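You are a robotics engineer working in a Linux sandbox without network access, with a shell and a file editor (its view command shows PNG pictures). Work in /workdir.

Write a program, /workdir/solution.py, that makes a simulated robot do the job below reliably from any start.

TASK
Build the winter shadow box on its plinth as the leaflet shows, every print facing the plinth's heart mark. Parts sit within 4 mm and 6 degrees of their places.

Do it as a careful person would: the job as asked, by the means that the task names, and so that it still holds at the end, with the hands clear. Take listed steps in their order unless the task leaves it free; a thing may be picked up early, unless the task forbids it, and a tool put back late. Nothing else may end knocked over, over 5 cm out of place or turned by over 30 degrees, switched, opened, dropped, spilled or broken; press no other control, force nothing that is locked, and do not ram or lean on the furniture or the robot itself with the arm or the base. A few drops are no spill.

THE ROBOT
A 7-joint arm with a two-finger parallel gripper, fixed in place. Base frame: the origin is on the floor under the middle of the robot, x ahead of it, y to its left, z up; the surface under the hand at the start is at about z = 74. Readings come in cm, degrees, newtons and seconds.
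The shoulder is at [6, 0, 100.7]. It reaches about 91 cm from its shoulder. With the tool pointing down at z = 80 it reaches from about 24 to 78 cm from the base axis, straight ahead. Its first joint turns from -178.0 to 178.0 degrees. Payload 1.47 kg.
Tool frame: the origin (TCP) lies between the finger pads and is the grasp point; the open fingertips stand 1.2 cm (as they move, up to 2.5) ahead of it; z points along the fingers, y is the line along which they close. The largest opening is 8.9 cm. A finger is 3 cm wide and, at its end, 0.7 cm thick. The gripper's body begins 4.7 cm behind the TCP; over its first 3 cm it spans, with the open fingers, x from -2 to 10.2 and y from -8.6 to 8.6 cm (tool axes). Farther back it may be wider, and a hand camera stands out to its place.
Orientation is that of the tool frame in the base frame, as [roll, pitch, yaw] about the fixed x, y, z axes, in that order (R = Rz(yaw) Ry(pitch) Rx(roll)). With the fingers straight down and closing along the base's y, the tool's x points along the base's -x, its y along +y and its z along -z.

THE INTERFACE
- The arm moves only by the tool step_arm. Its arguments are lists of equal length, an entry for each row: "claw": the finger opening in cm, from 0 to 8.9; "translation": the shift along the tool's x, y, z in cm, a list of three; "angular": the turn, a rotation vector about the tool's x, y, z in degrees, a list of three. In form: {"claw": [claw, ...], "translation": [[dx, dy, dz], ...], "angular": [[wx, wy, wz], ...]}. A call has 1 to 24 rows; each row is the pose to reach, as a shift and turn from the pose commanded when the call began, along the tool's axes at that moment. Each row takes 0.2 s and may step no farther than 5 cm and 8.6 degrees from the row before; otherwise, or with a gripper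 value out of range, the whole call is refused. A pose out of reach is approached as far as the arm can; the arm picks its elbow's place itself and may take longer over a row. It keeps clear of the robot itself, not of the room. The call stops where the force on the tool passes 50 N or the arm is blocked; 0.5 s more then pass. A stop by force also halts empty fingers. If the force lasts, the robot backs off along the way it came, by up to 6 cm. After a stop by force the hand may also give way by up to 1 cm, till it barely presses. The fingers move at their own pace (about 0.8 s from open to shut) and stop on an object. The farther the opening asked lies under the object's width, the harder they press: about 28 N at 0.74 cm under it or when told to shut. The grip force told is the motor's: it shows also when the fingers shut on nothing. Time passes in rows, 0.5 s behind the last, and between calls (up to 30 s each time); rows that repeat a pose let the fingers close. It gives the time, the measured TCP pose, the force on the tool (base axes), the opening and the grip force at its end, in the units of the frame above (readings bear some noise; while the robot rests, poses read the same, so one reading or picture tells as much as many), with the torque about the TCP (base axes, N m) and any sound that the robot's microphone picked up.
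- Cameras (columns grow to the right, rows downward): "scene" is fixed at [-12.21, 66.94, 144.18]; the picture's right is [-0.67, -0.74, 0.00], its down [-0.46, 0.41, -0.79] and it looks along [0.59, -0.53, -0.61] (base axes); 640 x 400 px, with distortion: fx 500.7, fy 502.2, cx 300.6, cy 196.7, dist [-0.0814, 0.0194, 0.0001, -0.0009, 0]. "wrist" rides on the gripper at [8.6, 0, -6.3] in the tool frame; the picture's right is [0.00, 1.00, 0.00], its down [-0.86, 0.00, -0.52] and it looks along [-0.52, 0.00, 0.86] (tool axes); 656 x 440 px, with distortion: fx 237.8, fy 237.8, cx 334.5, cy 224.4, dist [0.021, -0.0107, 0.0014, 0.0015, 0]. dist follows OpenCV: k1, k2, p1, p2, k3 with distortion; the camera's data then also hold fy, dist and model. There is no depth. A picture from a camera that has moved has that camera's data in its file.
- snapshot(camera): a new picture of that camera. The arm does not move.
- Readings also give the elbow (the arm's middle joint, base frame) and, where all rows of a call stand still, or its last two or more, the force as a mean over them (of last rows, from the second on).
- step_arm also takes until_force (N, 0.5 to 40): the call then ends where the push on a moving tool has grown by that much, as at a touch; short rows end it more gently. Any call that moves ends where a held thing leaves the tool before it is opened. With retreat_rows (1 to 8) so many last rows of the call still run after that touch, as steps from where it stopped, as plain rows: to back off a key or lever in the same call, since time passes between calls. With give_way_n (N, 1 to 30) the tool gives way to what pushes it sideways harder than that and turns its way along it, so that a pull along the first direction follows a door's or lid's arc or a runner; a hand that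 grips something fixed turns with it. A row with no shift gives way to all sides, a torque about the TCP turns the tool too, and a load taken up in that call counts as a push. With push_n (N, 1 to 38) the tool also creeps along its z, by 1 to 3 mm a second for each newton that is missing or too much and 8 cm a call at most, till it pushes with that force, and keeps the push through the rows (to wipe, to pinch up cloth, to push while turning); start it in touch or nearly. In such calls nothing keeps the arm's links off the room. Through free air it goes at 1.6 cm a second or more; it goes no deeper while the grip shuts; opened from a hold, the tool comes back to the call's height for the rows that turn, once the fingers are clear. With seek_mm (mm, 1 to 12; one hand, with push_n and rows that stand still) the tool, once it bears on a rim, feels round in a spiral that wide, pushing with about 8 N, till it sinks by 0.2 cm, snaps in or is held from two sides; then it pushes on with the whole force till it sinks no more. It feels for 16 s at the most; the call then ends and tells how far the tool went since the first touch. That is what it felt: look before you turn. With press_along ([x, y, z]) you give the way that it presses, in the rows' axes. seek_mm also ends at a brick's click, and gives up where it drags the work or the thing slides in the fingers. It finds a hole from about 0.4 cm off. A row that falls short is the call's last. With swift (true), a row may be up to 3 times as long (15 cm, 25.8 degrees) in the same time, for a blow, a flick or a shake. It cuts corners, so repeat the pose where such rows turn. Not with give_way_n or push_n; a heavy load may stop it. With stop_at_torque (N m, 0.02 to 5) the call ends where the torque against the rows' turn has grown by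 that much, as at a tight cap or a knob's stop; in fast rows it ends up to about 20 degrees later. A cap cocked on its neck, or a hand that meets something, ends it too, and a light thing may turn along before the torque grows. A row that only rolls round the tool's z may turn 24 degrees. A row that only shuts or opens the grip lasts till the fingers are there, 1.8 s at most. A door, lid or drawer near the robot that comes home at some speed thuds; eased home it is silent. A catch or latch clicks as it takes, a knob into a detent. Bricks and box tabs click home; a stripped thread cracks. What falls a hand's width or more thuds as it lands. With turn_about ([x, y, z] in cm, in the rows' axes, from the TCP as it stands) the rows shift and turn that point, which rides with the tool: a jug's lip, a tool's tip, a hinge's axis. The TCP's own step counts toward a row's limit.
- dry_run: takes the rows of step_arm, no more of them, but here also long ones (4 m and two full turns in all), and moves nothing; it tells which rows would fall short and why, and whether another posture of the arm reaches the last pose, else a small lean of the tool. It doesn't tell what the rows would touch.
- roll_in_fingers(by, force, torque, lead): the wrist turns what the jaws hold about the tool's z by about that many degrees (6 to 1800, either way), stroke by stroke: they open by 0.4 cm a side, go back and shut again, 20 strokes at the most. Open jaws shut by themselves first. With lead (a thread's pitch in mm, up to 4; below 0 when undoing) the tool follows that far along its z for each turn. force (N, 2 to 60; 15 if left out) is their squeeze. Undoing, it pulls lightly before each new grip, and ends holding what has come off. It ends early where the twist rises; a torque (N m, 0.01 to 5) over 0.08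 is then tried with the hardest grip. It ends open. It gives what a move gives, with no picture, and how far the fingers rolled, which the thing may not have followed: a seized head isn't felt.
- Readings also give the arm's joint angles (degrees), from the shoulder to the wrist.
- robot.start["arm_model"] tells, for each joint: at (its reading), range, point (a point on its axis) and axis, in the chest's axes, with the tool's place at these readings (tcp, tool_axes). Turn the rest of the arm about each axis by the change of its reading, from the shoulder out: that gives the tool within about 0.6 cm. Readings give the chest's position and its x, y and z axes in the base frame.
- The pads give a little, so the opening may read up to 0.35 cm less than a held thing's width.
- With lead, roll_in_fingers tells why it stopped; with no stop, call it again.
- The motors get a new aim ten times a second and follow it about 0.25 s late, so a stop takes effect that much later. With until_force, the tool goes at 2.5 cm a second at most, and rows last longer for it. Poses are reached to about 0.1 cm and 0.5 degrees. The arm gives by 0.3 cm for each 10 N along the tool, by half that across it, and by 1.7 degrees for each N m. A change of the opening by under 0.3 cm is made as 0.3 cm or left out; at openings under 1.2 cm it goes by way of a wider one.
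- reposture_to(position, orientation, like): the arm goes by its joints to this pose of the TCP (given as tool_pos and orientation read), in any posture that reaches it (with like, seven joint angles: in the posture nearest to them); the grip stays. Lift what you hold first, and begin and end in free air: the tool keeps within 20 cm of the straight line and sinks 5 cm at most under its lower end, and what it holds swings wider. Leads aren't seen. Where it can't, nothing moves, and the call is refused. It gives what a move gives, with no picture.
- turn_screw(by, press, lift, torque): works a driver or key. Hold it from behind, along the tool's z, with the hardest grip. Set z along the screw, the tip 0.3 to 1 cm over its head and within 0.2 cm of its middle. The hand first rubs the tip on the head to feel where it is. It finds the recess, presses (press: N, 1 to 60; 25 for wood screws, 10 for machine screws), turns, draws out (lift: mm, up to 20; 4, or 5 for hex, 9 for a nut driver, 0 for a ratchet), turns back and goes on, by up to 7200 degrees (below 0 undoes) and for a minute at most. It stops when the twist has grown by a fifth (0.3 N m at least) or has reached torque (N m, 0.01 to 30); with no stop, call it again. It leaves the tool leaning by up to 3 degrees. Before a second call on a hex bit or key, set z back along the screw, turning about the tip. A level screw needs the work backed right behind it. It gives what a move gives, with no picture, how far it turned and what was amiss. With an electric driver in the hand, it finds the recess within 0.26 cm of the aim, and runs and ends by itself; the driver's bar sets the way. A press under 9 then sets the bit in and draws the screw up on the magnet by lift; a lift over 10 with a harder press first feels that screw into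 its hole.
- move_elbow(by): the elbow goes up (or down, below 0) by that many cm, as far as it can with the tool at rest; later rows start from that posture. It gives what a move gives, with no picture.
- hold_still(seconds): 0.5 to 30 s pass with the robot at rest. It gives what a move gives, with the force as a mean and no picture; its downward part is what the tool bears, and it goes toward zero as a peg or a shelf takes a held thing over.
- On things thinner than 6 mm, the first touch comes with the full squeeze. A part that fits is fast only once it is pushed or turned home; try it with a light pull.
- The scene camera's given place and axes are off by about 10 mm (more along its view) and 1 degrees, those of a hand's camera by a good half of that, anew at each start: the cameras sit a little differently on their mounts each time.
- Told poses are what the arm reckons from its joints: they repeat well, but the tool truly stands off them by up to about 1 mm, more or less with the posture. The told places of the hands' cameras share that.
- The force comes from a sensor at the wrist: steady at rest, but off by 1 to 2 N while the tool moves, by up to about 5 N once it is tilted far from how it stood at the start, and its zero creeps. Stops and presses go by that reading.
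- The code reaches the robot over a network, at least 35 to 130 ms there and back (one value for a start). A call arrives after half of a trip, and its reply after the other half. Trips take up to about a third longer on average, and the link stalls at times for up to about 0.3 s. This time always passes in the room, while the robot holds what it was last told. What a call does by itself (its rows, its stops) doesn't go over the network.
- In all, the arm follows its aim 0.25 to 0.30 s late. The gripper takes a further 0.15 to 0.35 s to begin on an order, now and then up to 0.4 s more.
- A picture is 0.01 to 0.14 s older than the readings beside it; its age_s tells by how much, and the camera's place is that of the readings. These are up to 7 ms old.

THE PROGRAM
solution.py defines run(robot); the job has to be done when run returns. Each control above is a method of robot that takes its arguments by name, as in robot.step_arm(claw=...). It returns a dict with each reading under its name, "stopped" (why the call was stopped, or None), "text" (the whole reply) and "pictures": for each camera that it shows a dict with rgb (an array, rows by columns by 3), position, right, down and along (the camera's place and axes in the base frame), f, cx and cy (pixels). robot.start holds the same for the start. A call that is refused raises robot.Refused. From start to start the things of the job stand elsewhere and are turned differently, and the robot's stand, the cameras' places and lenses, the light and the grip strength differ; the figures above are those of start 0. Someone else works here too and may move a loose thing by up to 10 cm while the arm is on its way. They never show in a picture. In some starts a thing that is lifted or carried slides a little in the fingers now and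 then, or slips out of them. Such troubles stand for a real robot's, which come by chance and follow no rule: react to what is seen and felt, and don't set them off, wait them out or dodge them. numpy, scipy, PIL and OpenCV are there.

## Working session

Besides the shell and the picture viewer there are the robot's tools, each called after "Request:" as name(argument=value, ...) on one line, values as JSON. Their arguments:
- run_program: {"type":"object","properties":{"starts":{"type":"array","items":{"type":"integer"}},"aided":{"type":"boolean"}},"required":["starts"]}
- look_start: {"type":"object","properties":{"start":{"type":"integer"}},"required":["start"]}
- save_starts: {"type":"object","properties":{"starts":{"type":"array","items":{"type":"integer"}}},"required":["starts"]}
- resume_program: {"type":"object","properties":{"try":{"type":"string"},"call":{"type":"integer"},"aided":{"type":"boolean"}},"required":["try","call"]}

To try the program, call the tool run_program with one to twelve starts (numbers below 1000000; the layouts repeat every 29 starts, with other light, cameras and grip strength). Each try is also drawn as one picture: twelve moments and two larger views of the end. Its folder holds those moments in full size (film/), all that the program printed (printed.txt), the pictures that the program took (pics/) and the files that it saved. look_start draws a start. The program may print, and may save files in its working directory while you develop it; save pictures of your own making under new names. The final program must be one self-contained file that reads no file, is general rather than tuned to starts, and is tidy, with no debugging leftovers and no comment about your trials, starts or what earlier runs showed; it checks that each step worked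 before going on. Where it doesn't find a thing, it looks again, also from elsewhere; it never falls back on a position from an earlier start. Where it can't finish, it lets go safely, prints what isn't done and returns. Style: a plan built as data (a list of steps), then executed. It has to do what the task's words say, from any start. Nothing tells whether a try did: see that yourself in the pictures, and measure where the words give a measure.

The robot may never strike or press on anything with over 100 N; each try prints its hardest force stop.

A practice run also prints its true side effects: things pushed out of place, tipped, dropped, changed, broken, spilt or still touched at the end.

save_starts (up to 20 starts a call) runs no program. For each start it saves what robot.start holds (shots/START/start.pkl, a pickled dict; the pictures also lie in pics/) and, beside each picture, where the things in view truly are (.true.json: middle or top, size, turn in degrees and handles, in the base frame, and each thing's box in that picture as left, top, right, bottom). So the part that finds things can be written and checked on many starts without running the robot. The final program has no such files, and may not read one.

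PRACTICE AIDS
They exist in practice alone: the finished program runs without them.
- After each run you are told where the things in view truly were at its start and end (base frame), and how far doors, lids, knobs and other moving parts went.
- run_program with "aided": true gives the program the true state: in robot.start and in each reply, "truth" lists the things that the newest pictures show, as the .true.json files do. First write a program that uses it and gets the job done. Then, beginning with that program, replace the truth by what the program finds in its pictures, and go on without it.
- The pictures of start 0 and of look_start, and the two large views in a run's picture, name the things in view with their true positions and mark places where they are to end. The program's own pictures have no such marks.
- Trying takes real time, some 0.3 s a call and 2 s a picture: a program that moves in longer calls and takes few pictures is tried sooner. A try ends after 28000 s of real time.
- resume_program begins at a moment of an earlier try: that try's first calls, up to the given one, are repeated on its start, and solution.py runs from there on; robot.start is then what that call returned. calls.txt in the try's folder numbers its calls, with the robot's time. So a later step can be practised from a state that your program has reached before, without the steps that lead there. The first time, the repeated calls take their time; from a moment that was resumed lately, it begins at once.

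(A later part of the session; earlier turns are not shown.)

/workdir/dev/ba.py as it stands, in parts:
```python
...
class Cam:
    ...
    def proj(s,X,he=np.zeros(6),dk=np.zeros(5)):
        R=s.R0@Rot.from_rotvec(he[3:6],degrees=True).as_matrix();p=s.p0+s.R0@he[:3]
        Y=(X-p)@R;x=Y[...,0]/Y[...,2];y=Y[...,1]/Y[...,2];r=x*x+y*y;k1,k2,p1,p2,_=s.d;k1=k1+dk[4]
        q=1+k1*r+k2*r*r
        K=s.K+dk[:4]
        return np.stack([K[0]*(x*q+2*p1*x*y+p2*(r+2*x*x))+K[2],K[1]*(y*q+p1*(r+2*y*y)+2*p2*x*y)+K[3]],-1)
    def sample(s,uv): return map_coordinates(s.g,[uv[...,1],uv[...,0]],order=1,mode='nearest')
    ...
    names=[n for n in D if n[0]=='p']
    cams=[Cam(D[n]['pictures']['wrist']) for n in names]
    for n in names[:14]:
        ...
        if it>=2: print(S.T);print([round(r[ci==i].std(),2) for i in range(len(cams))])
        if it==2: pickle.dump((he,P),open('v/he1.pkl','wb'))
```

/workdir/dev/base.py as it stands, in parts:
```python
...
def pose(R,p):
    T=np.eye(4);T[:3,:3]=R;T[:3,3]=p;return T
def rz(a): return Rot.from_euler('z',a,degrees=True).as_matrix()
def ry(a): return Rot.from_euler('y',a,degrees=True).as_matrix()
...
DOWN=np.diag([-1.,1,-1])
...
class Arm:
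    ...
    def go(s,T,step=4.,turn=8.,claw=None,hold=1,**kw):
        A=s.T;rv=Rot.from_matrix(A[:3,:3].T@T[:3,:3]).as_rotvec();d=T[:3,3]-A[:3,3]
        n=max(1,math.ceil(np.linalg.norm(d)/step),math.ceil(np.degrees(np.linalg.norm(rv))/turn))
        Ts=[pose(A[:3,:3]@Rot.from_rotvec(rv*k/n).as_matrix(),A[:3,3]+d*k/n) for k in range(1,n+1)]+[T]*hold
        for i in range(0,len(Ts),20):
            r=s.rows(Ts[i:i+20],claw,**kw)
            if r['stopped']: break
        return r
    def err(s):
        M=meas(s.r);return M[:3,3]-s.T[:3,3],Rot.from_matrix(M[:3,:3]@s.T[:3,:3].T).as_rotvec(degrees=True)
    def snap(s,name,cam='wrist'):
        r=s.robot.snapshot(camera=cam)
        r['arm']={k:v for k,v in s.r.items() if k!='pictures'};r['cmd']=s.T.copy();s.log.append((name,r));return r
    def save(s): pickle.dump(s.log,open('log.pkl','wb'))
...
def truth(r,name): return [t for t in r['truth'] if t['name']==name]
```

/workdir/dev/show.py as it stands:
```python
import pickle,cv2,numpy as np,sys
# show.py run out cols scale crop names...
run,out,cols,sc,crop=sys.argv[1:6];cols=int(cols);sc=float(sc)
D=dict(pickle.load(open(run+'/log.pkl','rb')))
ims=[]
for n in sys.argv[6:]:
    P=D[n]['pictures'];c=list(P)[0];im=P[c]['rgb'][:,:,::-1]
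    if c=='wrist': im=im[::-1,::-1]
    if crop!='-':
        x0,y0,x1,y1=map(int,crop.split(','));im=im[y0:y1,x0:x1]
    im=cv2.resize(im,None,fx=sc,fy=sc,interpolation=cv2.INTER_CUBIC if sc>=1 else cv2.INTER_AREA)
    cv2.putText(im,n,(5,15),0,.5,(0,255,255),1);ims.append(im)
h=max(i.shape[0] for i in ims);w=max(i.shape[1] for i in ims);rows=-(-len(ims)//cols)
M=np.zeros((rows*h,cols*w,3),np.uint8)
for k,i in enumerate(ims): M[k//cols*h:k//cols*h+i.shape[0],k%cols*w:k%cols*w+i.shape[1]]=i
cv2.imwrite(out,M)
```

Request:
run_program(starts=[1], aided=true)

```text
start 1: the program ran to its end; ended at 197 s after 111 calls; force stops 0; side effects: scene lid broken; scene lid is still touched; picture: runs/007_start1/film.png
truly, at the start (base frame, cm): night sky panel middle [51.7, 46.5, 80.5], turned -90.0 degrees; snowy hills panel middle [43.2, 46.5, 78.9], turned -90.0 degrees; village panel middle [38.7, 46.5, 78.7], turned -90.0 degrees; fir tree middle [33.2, 50.5, 78.2], turned -90.0 degrees; snowman middle [33.2, 42.5, 78.0], turned -90.0 degrees; side wall middle [46.7, 7.5, 80.5], turned -90.0 degrees; side wall middle [51.7, 7.5, 80.5], turned -90.0 degrees; window frame middle [47.5, 46.5, 80.5], turned -90.0 degrees; heart topper middle [27.7, 50.5, 77.8], turned -90.0 degrees; round topper middle [27.7, 42.5, 77.8], turned -90.0 degrees; battery tea light middle [46.6, 24.3, 77.3], turned 171.0 degrees; shadow box lid middle [33.2, 7.5, 76.4], turned -90.0 degrees; slotted plinth middle [36.2, 27.0, 76.0], turned -90.0 degrees; shadow box kit board middle [39.2, 27.0, 75.3], turned -90.0 degrees; shadow box leaflet middle [69.4, 28.4, 87.3], turned -85.0 degrees
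truly, at the end (base frame, cm): night sky panel middle [41.8, 27.0, 80.9], turned -90.0 degrees; snowy hills panel middle [43.2, 46.5, 78.9], turned -90.0 degrees; village panel middle [34.8, 26.9, 79.1], turned -90.0 degrees; fir tree middle [32.8, 30.3, 78.6], turned -90.0 degrees; snowman middle [33.2, 42.5, 78.0], turned -90.0 degrees; side wall middle [46.7, 7.5, 80.5], turned -90.0 degrees; side wall middle [51.7, 7.5, 80.5], turned -90.0 degrees; window frame middle [30.6, 26.9, 80.9], turned -90.0 degrees; round topper middle [27.7, 42.5, 77.8], turned -90.0 degrees; battery tea light middle [46.6, 24.3, 77.3], turned 171.0 degrees; shadow box lid middle [34.1, 26.5, 102.7], turned -90.0 degrees; slotted plinth middle [36.2, 27.0, 76.0], turned -90.0 degrees; shadow box kit board middle [39.2, 27.0, 75.3], turned -90.0 degrees; shadow box leaflet middle [69.4, 28.4, 87.3], turned -85.0 degrees
]
chest position: [0.01, -0.0, 100.72]
chest axes: [[1.0, 0.0, 0.0], [0.0, 1.0, 0.0], [0.0, 0.0, 1.0]]
stopped in row 8: the force on the tool changed by as much as was asked; the commanded pose now lies on the row's line, as far along as the tool got
SHORT (array([-0.15, -0.27, -1.21]), array([ 0.595, -0.704, -1.005])) tool's z of: [220.0, -180.0]
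the tool went since the first touch: [-0.24, -0.2, -0.02]
chest position: [0.0, 0.01, 100.72]
chest axes: [[1.0, 0.0, 0.0001], [0.0, 1.0, -0.0001], [-0.0001, 0.0001, 1.0]]
seek [30.43, 26.9, 85.59] [179.2, -0.7, 89.1] [0.7, 6.5, 6.7] [-0.04, 0.02, 0.5] 0.33 24.7 None []
time: 169.5
tool_pos: [30.43, 26.9, 85.59]
orientation: [179.2, -0.7, 89.1]
contact_force: [0.7, 6.5, 6.7]
mean force: [-0.63, -0.46, 6.98]
wrist_torque: [-0.04, 0.02, 0.5]
gripper_width: 0.33
finger_force: 24.7
joint angles: [63.6, -11.2, -16.0, 148.9, -4.9, 41.0, -37.6]
elbow: [7.01, -1.28, 130.39]
joints allow a turn about the tool's z of: [220.0, -180.0]
the tool went since the first touch: [-0.24, -0.2, -0.02]
chest position: [0.0, 0.01, 100.72]
chest axes: [[1.0, 0.0, 0.0001], [0.0, 1.0, -0.0001], [-0.0001, 0.0001, 1.0]]
open [30.42, 26.9, 85.59] [179.2, -0.7, 89.0] [0.2, 0.3, -0.2] [-0.05, 0.02, 0.02] 1.2 0.1 None []
SHORT (array([-0.2 , -0.44, -0.53]), array([-0.298,  0.203, -1.101])) 51.0, -37.2]
elbow: [5.7, -3.51, 130.29]
joints allow a turn about the tool's z of: [220.0, -180.0]
chest position: [0.01, -0.0, 100.72]
chest axes: [[1.0, 0.0, 0.0], [0.0, 1.0, 0.0], [0.0, 0.0, 1.0]]
[{'name': 'window frame', 'centre': [30.6, 26.9, 80.9], 'size': [13.0, 0.3, 10.3], 'yaw': -90.0, 'tilt': 0, 'foot_top_z': [75.7, 86.0]}]
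lid [33.17, 7.46, 79.24] [180.0, 0.0, 89.9] [0.1, 0.2, -0.1] [-0.03, 0.01, 0.01] 4.0 0.1 None []
shut [33.17, 7.46, 79.25] [180.0, 0.0, 89.9] [0.4, 0.4, -0.3] [-0.05, 0.04, 0.01] 1.8 28.0 None []
up [33.15, 7.52, 100.01] [-179.9, -0.1, 89.9] [0.2, 0.1, -0.6] [-0.02, 0.03, 0.01] 1.8 28.1 None []
SHORT (array([ 0.419,  0.133, -0.254]), array([-0.533, -2.954, -0.366]))  turn about the tool's z of: [330.0, -10.0]
the forearm leant on something, up to 29 N
chest position: [0.01, -0.0, 100.72]
chest axes: [[1.0, 0.0, 0.0], [0.0, 1.0, 0.0], [0.0, 0.0, 1.0]]
heard: crack
SHORT (array([-1.85,  0.16,  0.33]), array([0.497, 3.1  , 0.114])) ints allow a turn about the tool's z of: [220.0, -190.0]
the forearm leant on something, up to 22 N
chest position: [0.01, -0.0, 100.72]
chest axes: [[1.0, 0.0, 0.0], [0.0, 1.0, 0.0], [0.0, 0.0, 1.0]]
```

```bash
cd /workdir; grep -E '^(down|shut|lift|hover|insert|seek|open|\[|heard|stopped|STOP|SHORT|the f|the tool)' runs/007_start1/printed.txt | cut -c1-190; python3 dev/show.py runs/007_start1 v/a.png 3 0.9 - tree_s village_s sky_s frame_s lid_s lid_w;  python3 dev/show.py runs/007_start1 v/b.png 4 1.6 200,20,440,330 tree_pre tree_lift tree_hover tree_in sky_pre sky_lift sky_hover sky_in
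```

```text
[ 18.73 -21.1  155.73] [ 0.315  0.539 -0.781] [ 0.864 -0.504  0.   ]
down [33.17, 50.47, 80.44] [180.0, 0.1, 90.3] [0.5, -0.4, -0.1] [0.06, 0.07, 0.01] 1.48 0.1 None []
shut [33.17, 50.47, 80.44] [180.0, 0.1, 90.1] [0.1, -0.1, 0.3] [0.01, 0.02, 0.01] 0.28 24.7 None []
lift [33.16, 50.4, 81.29] [180.0, 0.1, 90.1] [-0.1, 0.3, -0.3] [-0.03, -0.02, 0.0] 0.28 24.8 None []
lift2 [33.2, 50.47, 82.96] [180.0, 0.1, 90.1] [0.0, -0.3, -0.3] [0.04, 0.0, 0.0] 0.28 25.1 None []
hover [32.77, 30.32, 82.7] [-179.9, 0.1, 90.1] [0.3, 0.0, 0.1] [0.01, 0.03, 0.0] 0.28 25.8 None []
STOP stopped in row 15: the force on the tool changed by as much as was asked; the commanded pose now lies on the row's line, as far along as the tool got
insert [32.77, 30.4, 80.84] [-179.9, 0.1, 90.1] [0.1, 0.0, 0.6] [-0.02, 0.01, 0.01] 0.28 25.2 stopped in row 15: the force on the tool changed by as much as was asked; the commanded pose now
stopped in row 15: the force on the tool changed by as much as was asked; the commanded pose now lies on the row's line, as far along as the tool got
open [32.77, 30.4, 80.84] [-179.9, 0.1, 90.1] [-0.1, 0.1, 0.2] [-0.02, -0.02, 0.02] 1.2 0.1 None []
[{'name': 'fir tree', 'centre': [32.8, 30.4, 78.6], 'size': [3.0, 0.3, 5.7], 'yaw': -90.0, 'tilt': 0, 'foot_top_z': [75.7, 81.4]}]
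down [38.67, 46.46, 80.35] [179.9, -0.1, 90.0] [0.1, -0.1, 0.2] [0.02, 0.03, 0.01] 1.48 0.1 None []
shut [38.65, 46.47, 80.37] [180.0, -0.1, 90.0] [0.3, 0.0, 0.3] [0.01, 0.04, 0.01] 0.28 25.1 None []
lift [38.65, 46.44, 81.09] [180.0, -0.1, 90.0] [0.0, 0.2, -0.1] [-0.03, -0.01, 0.0] 0.28 24.8 None []
lift2 [38.68, 46.43, 82.86] [180.0, -0.1, 90.0] [0.1, -0.2, -0.2] [0.03, 0.01, 0.0] 0.28 25.2 None []
hover [34.67, 26.97, 82.48] [180.0, -0.2, 89.7] [0.3, -0.1, 0.0] [0.02, 0.04, 0.01] 0.28 24.9 None []
STOP stopped in row 12: the force on the tool changed by as much as was asked; the commanded pose now lies on the row's line, as far along as the tool got
insert [34.75, 26.99, 81.16] [180.0, -0.5, 89.7] [0.1, -0.1, 0.7] [0.03, -0.02, 0.01] 0.28 25.1 stopped in row 12: the force on the tool changed by as much as was asked; the commanded pose n
stopped in row 12: the force on the tool changed by as much as was asked; the commanded pose now lies on the row's line, as far along as the tool got
seek [34.95, 26.86, 81.17] [-178.6, -0.8, 89.7] [-0.7, 3.9, 3.3] [0.01, 0.08, 0.17] 0.33 25.5 None []
the tool went since the first touch: [0.17, -0.12, 0.01]
open [34.94, 26.86, 81.17] [-178.7, -0.8, 89.8] [0.4, 0.1, -0.3] [-0.01, 0.05, 0.01] 1.2 0.0 None []
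[{'name': 'village panel', 'centre': [34.9, 26.9, 79.1], 'size': [12.0, 0.3, 6.7], 'yaw': -90.0, 'tilt': 1, 'foot_top_z': [75.7, 82.5]}]
down [51.61, 46.32, 85.11] [179.9, 0.0, 90.3] [0.3, 0.0, -0.6] [-0.01, 0.03, 0.01] 1.48 0.0 None []
shut [51.61, 46.33, 85.12] [179.9, 0.0, 90.3] [0.2, 0.2, -0.1] [-0.03, 0.04, 0.0] 0.28 25.1 None []
lift [51.63, 46.33, 85.93] [179.9, 0.0, 90.3] [0.3, 0.2, -0.5] [-0.03, 0.02, 0.01] 0.28 25.0 None []
lift2 [51.6, 46.35, 87.64] [179.9, 0.0, 90.3] [0.4, 0.0, -0.4] [0.0, 0.06, 0.0] 0.28 25.5 None []
SHORT (array([ 3.326,  7.224, -5.445]), array([ 2.876, -5.959, -7.667])) y; short by 1.8 cm and 2.0 degrees)
hover [41.69, 26.95, 87.53] [-180.0, -0.2, 90.0] [0.1, 0.0, -0.5] [0.0, 0.01, 0.01] 0.28 25.2 None []
STOP stopped in row 9: the force on the tool changed by as much as was asked; the commanded pose now lies on the row's line, as far along as the tool got
insert [41.73, 26.91, 86.61] [179.9, -0.1, 90.0] [0.5, -0.6, -0.1] [-0.02, -0.05, 0.01] 0.28 24.4 stopped in row 9: the force on the tool changed by as much as was asked; the commanded pose 
stopped in row 9: the force on the tool changed by as much as was asked; the commanded pose now lies on the row's line, as far along as the tool got
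STOP stopped in row 3: it sank and bears again, or is held from two sides; the commanded pose is now the measured one
seek [41.76, 26.91, 85.54] [-179.8, -0.2, 90.0] [0.2, -0.5, 0.8] [0.03, 0.05, 0.02] 0.28 25.2 stopped in row 3: it sank and bears again, or is held from two sides; the commanded pose is now 
the tool went since the first touch: [-0.04, -0.04, -1.06]
stopped in row 3: it sank and bears again, or is held from two sides; the commanded pose is now the measured one
open [41.76, 26.92, 85.54] [-179.8, -0.1, 90.0] [0.1, 0.1, 0.0] [-0.01, 0.0, 0.01] 1.2 0.1 None []
[{'name': 'night sky panel', 'centre': [41.8, 27.1, 80.9], 'size': [13.0, 0.3, 10.3], 'yaw': -90.0, 'tilt': 0, 'foot_top_z': [75.7, 86.0]}]
down [47.5, 46.54, 85.28] [-179.9, 0.0, 90.0] [0.2, 0.2, -0.1] [-0.03, 0.03, 0.01] 1.48 0.0 None []
shut [47.49, 46.54, 85.29] [-179.9, -0.1, 90.0] [-0.1, 0.2, -0.1] [-0.04, 0.01, 0.02] 0.28 24.7 None []
lift [47.47, 46.54, 86.07] [-179.9, 0.0, 90.0] [0.1, 0.2, -0.5] [-0.03, 0.01, 0.01] 0.28 24.4 None []
lift2 [47.44, 46.53, 87.82] [-179.9, 0.0, 90.0] [0.1, 0.0, -0.2] [-0.01, 0.01, 0.01] 0.28 24.6 None []
SHORT (array([ 2.196,  6.754, -4.625]), array([ 2.331, -5.389, -6.985])) dy; short by 0.7 cm and 1.0 degrees)
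hover [30.61, 27.16, 87.61] [179.8, -0.1, 90.2] [0.1, 0.4, -0.3] [-0.05, 0.0, 0.02] 0.28 24.5 None []
STOP stopped in row 8: the force on the tool changed by as much as was asked; the commanded pose now lies on the row's line, as far along as the tool got
insert [30.58, 27.17, 86.8] [179.9, -0.1, 90.1] [-0.6, -0.1, -0.4] [-0.02, 0.04, -0.02] 0.28 24.6 stopped in row 8: the force on the tool changed by as much as was asked; the commanded pose 
stopped in row 8: the force on the tool changed by as much as was asked; the commanded pose now lies on the row's line, as far along as the tool got
SHORT (array([-0.15, -0.27, -1.21]), array([ 0.595, -0.704, -1.005])) tool's z of: [220.0, -180.0]
the tool went since the first touch: [-0.24, -0.2, -0.02]
seek [30.43, 26.9, 85.59] [179.2, -0.7, 89.1] [0.7, 6.5, 6.7] [-0.04, 0.02, 0.5] 0.33 24.7 None []
the tool went since the first touch: [-0.24, -0.2, -0.02]
open [30.42, 26.9, 85.59] [179.2, -0.7, 89.0] [0.2, 0.3, -0.2] [-0.05, 0.02, 0.02] 1.2 0.1 None []
SHORT (array([-0.2 , -0.44, -0.53]), array([-0.298,  0.203, -1.101])) 51.0, -37.2]
[{'name': 'window frame', 'centre': [30.6, 26.9, 80.9], 'size': [13.0, 0.3, 10.3], 'yaw': -90.0, 'tilt': 0, 'foot_top_z': [75.7, 86.0]}]
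shut [33.17, 7.46, 79.25] [180.0, 0.0, 89.9] [0.4, 0.4, -0.3] [-0.05, 0.04, 0.01] 1.8 28.0 None []
SHORT (array([ 0.419,  0.133, -0.254]), array([-0.533, -2.954, -0.366]))  turn about the tool's z of: [330.0, -10.0]
the forearm leant on something, up to 29 N
heard: crack
SHORT (array([-1.85,  0.16,  0.33]), array([0.497, 3.1  , 0.114])) ints allow a turn about the tool's z of: [220.0, -190.0]
the forearm leant on something, up to 22 N
```

View /workdir/v/a.png

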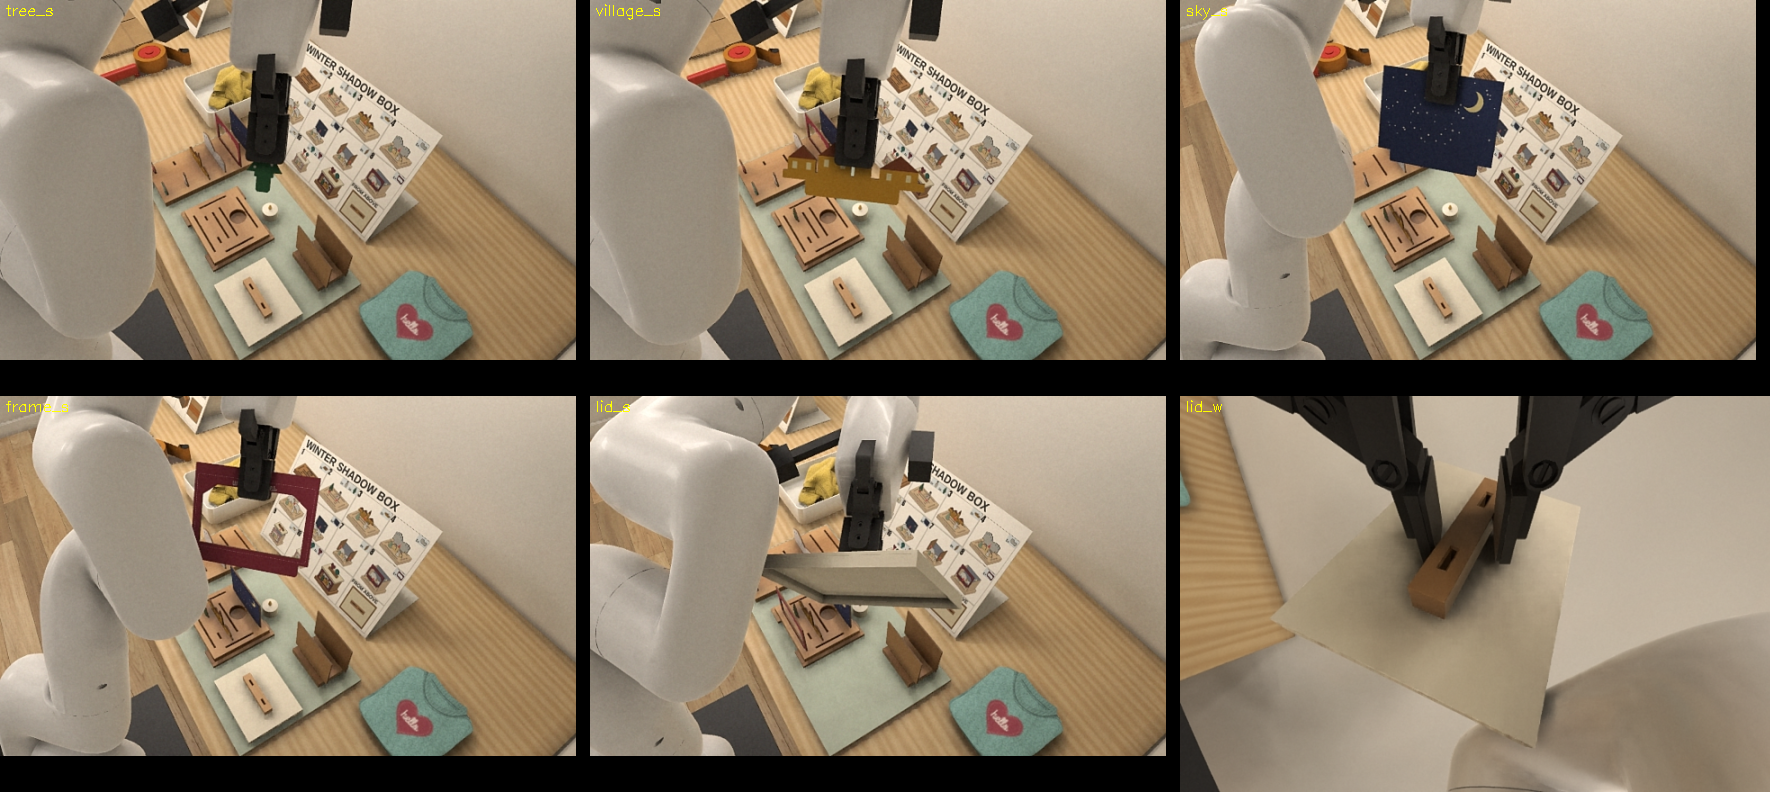

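View /workdir/v/b.png

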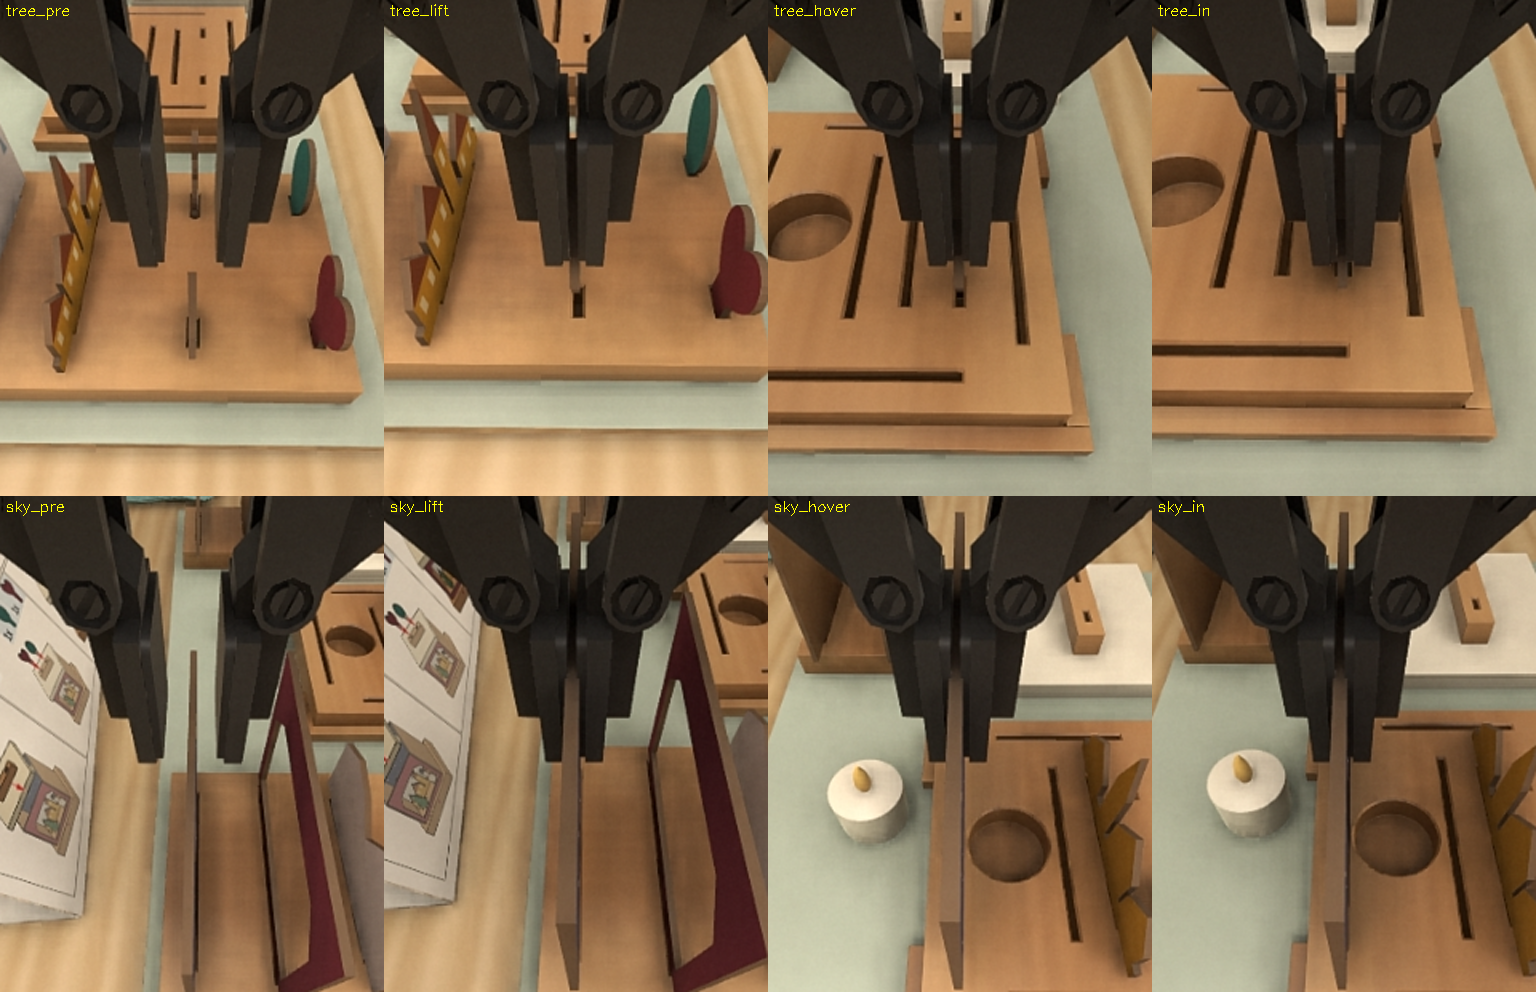

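```bash
cd /workdir; python3 dev/show.py runs/007_start1 v/b.png 5 1.5 220,20,420,380 village_grip village_lift village_w village_hover village_in frame_grip frame_lift frame_w frame_hover frame_in
cat > dev/outl.py <<'E'
import sys;sys.path.insert(0,'dev')
from ba import *
he,P=pickle.load(open('v/he1.pkl','rb'))
D=dict(pickle.load(open('runs/006_start1/log.pkl','rb')))
def plane(n,x,y0,w,z0,z1,res=.02):
    c=Cam(D[n]['pictures']['wrist']);Y,Z=np.meshgrid(y0+np.arange(w,-w,-res),np.arange(z1,z0,-res))
    uv=c.proj(np.stack([x+0*Y,Y,Z],-1),he).astype(np.float32)
    im=cv2.remap(c.rgb[:,:,::-1].copy(),uv[...,0],uv[...,1],cv2.INTER_CUBIC)
    for k in range(-int(w),int(w)+1):
        j=int((w-k)/res);cv2.line(im,(j,0),(j,im.shape[0]),(255,255,0),1);cv2.putText(im,str(k),(j+2,12),0,.45,(0,0,0),1)
    for k in range(0,12):
        i=int((z1-75.3-k)/res);cv2.line(im,(0,i),(im.shape[1],i),(255,255,0),1);cv2.putText(im,str(k),(2,i-2),0,.45,(0,0,0),1)
    return im
x=36.13-.15
a=np.hstack([plane('r2',x+2.5,46.5,6.5,76,83),plane('r1',x+7,46.5,6.5,76,83)])
b=np.hstack([plane('r2',x-3,46.5,6.5,76,83),plane('r3',x-8.5,46.5,6.5,76,83)])
cv2.imwrite('v/a.png',np.vstack([a,b]))
E
python3 dev/outl.py
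```

```text
(no output)
```

View /workdir/v/a.png

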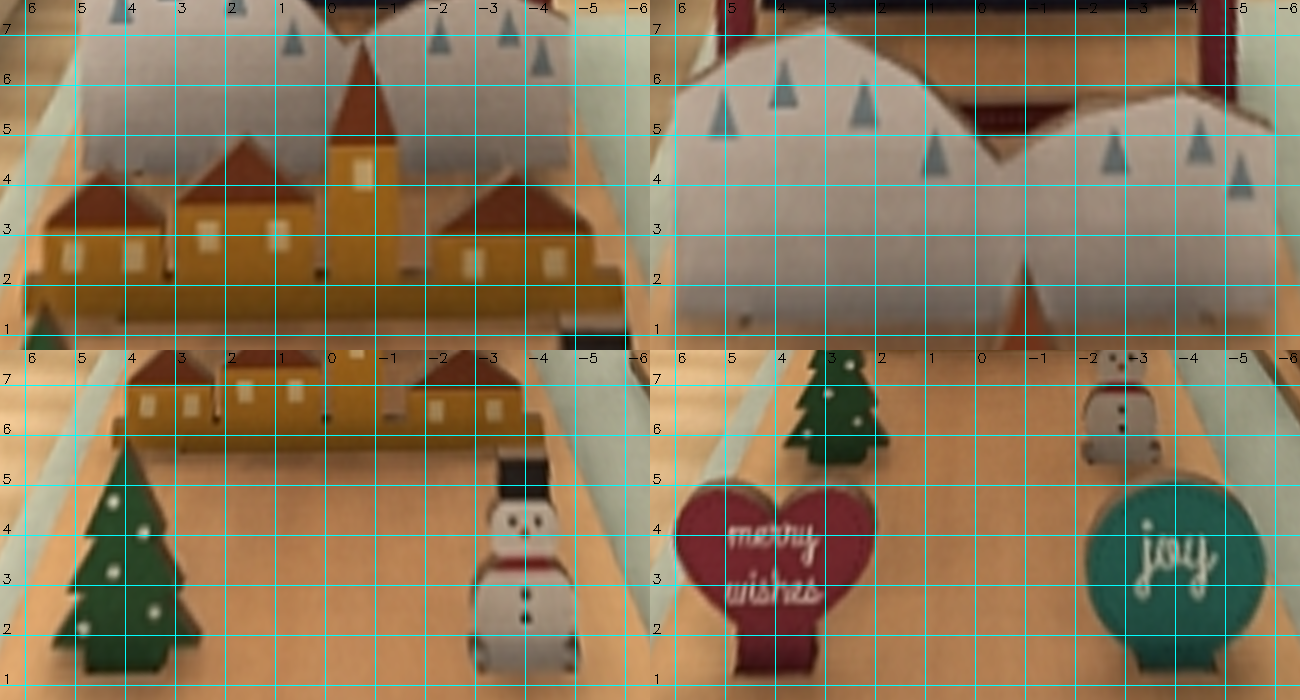

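View /workdir/v/b.png

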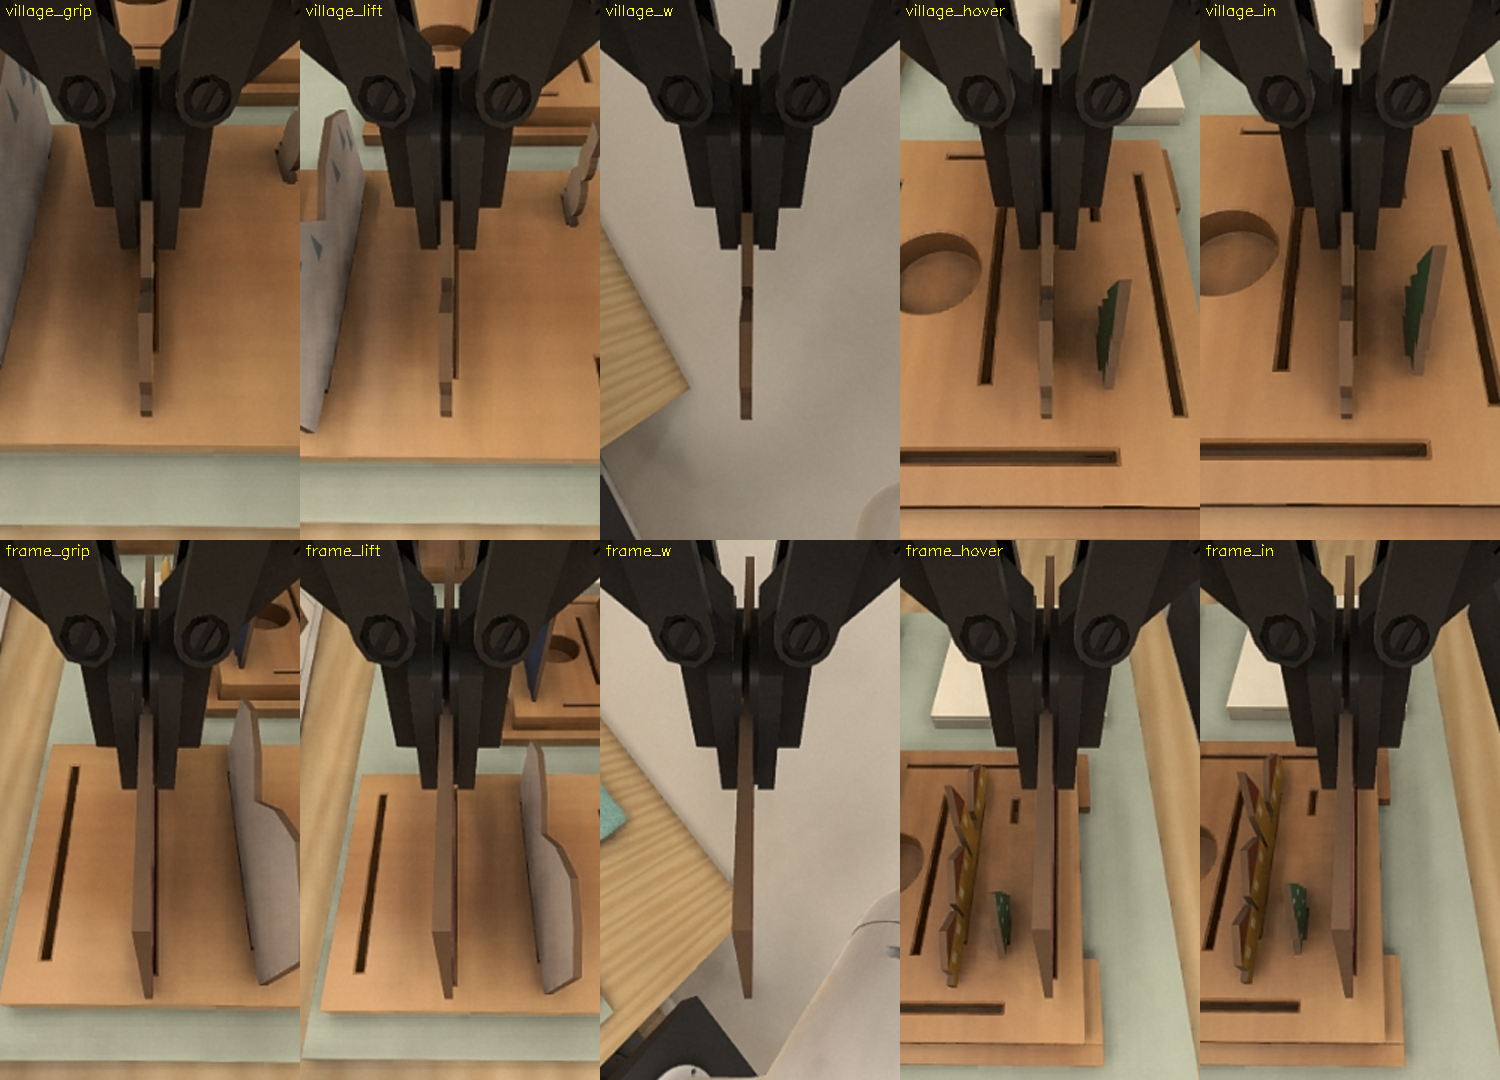

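```bash
cd /workdir; cat > dev/mid.py <<'E'
import sys,json;sys.path.insert(0,'dev')
from ba import *
from collections import Counter
C=Counter()
for s in range(40):
    T=[]
    for c in('scene','wrist'): T+=json.load(open(f'shots/{s}/pics/000_{c}.true.json'))['things']
    o=[t for t in T if t['name']=='fir tree'][0]['centre']
    for t in T:
        if 'yaw' in t and t['name'] not in('battery tea light','shadow box lid','shadow box leaflet','t-shirt basket','folded teal t-shirt'): C[t['name'],tuple(np.round(np.array(t['centre'])-o+[-3,23.5,0],1).tolist()),t['yaw'],t['tilt']]+=1
    st=pickle.load(open(f'shots/{s}/start.pkl','rb'))
    if s<14: print(s,st['joint angles'],st['arm_model']['point'][0],st['pictures']['wrist']['age_s'])
for k in sorted(C): print(k,C[k])
he,P=pickle.load(open('v/he1.pkl','rb'))
D=dict(pickle.load(open('runs/007_start1/log.pkl','rb')))
for n in('frame_w','sky_w','sky_hover'):
    c=Cam(D[n]['pictures']['wrist']);a=D[n]['arm'];R=Rot.from_euler('xyz',a['orientation'],degrees=True).as_matrix();p=np.array(a['tool_pos'])
    t=np.arange(-.4,.401,.01)
    for x,z in((-6,-.3),(-5,-.3),(1.8,-.3),(2.5,-.3),(4,-.3),(6,-.3),(6.5,2),(6.5,5),(6.5,8)):
        pr=c.sample(c.proj(p+np.stack([x+0*t,t,z+0*t],-1)@R.T,he));d=abs(np.gradient(gaussian_filter1d(pr,2)))
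        print(n,x,z,t[d[:40].argmax()].round(2),t[40+d[40:].argmax()].round(2))
E
python3 dev/mid.py
```

```text
0 [39.9, 1.6, 1.9, 102.3, 0.0, 76.0, -138.1] [6.0, 0.0, 0.0] 0.04
1 [56.4, -1.8, 0.2, 109.3, 0.0, 72.5, -123.3] [6.0, 0.0, 0.0] 0.11
2 [90.2, -34.7, -63.3, 112.9, -30.8, 85.3, -145.6] [6.0, 0.0, 0.0] 0.1
3 [82.8, 7.6, 0.1, 87.7, 0.0, 84.7, -97.1] [6.0, 0.0, 0.0] 0.033
4 [63.7, -30.5, -28.6, 119.9, -14.1, 87.6, -140.8] [6.0, 0.0, 0.0] 0.03
5 [55.1, -14.4, 0.0, 126.1, 0.0, 68.3, -124.9] [6.0, 0.0, 0.0] 0.031
6 [-93.3, -45.6, 59.6, 113.8, 38.1, 92.8, 138.8] [6.0, 0.0, 0.0] 0.05
7 [-43.7, -15.8, 23.0, 118.4, 6.3, 76.3, 157.1] [6.0, 0.0, 0.0] 0.018
8 [71.7, -22.6, 1.8, 127.9, 0.6, 74.8, -106.7] [6.0, 0.0, 0.0] 0.048
9 [53.4, -19.5, -43.7, 126.6, -14.4, 68.5, -163.2] [6.0, 0.0, 0.0] 0.107
10 [58.6, -20.0, -22.9, 116.4, -7.7, 82.1, -142.0] [6.0, 0.0, 0.0] 0.032
11 [67.4, -20.3, -0.7, 117.2, -0.2, 83.2, -113.0] [6.0, 0.0, 0.0] 0.049
12 [73.7, -49.3, -45.5, 126.7, -32.8, 92.1, -141.2] [6.0, 0.0, 0.0] 0.046
13 [67.6, -23.0, 0.8, 120.5, 0.3, 82.5, -111.8] [6.0, 0.0, 0.0] 0.042
('fir tree', (-3.0, 23.5, 0.0), -90.0, 0) 80
('heart topper', (-8.5, 23.5, -0.4), -90.0, 0) 80
('night sky panel', (15.5, 19.5, 2.3), -90.0, 0) 80
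('round topper', (-8.5, 15.5, -0.4), -90.0, 0) 80
('shadow box kit board', (3.0, 0.0, -2.9), -90.0, 0) 66
('side wall', (10.5, -19.5, 2.3), -90.0, 0) 80
('side wall', (15.5, -19.5, 2.3), -90.0, 0) 80
('slotted plinth', (0.0, 0.0, -2.2), -90.0, 0) 68
('snowman', (-3.0, 15.5, -0.2), -90.0, 0) 80
('snowy hills panel', (7.0, 19.5, 0.7), -90.0, 0) 80
('village panel', (2.5, 19.5, 0.5), -90.0, 0) 80
('window frame', (11.3, 19.5, 2.3), -90.0, 0) 80
frame_w -6 -0.3 -0.08 0.23
frame_w -5 -0.3 -0.09 0.23
frame_w 1.8 -0.3 -0.12 0.21
frame_w 2.5 -0.3 -0.12 0.21
frame_w 4 -0.3 -0.16 0.2
frame_w 6 -0.3 -0.17 0.19
frame_w 6.5 2 -0.16 0.19
frame_w 6.5 5 -0.14 0.18
frame_w 6.5 8 -0.11 0.17
sky_w -6 -0.3 -0.05 0.26
sky_w -5 -0.3 -0.06 0.28
sky_w 1.8 -0.3 -0.09 0.23
sky_w 2.5 -0.3 -0.1 0.24
sky_w 4 -0.3 -0.15 0.22
sky_w 6 -0.3 -0.15 0.21
sky_w 6.5 2 -0.15 0.25
sky_w 6.5 5 -0.15 0.24
sky_w 6.5 8 -0.15 0.23
sky_hover -6 -0.3 -0.06 0.25
sky_hover -5 -0.3 -0.07 0.27
sky_hover 1.8 -0.3 -0.09 0.22
sky_hover 2.5 -0.3 -0.1 0.23
sky_hover 4 -0.3 -0.16 0.21
sky_hover 6 -0.3 -0.17 0.22
sky_hover 6.5 2 -0.16 0.24
sky_hover 6.5 5 -0.16 0.23
sky_hover 6.5 8 -0.15 0.22
```

```bash
cd /workdir; cat > dev/e4.py <<'E'
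def run(robot):
    a=Arm(robot)
    r=robot.reposture_to(position=[40,22,104],orientation=[180,0,90],like=[30,0,0,110,0,70,-60]);print(r['text'])
    a.r=r;a.T=pose(rz(-90)@DOWN,[40,22,104]);print(a.err())
    r=a.snap('top')
    P=np.array(truth(r,'slotted plinth')[0]['centre'])+[0,0,1]
    def view(name,p,yaw,pitch=0):
        q=a.go(pose(rz(yaw)@ry(pitch)@DOWN,P+p),hold=2);print(name,*a.err(),q['joint angles']);a.snap(name)
    for y in(-30,-90,-150,-210,-270): view(f'pa{y}',[0,0,14],y)
    for y in(-270,-210,-150,-90,-30): view(f'pb{y}',[0,0,8],y)
    for i,p in enumerate(([8,0,15],[-8,0,15],[0,8,15],[0,-8,15],[0,0,25])): view(f'pc{i}',p,-90)
    view('pd0',[0,0,15],-90,25);view('pd1',[0,0,15],-90,-15)
    a.go(pose(rz(-90)@DOWN,P+[0,0,12]),claw=1.5,hold=2);a.snap('g15');a.go(a.T,claw=0,hold=2);a.snap('g0')
    for p in([-3.4,3.4],[5.6,0]):
        T=pose(rz(-90)@DOWN,P+[*p,14]);a.go(T,hold=2);print('arrive',*a.err(),a.r['joint angles'])
        for z in(10,8,7,6.5,6,5.5,5):
            a.go(pose(rz(-90)@DOWN,P+[*p,z]),step=.5,hold=0);print(z,*a.err())
        for k in range(3): a.go(a.T,hold=0);print('hold',*a.err())
        for d in([.03,0,0],[.03,0,0],[.03,0,0],[-.03,0,0],[-.03,0,0],[-.03,0,0],[0,.03,0],[0,.03,0],[0,.03,0],[0,-.03,0],[0,-.03,0],[0,-.03,0]):
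            a.go(pose(a.T[:3,:3],a.T[:3,3]+d),hold=0);print(d,a.r['tool_pos'],*a.err())
    a.save()
E
cat dev/base.py dev/e4.py > solution.py
```

```text
(no output)
```

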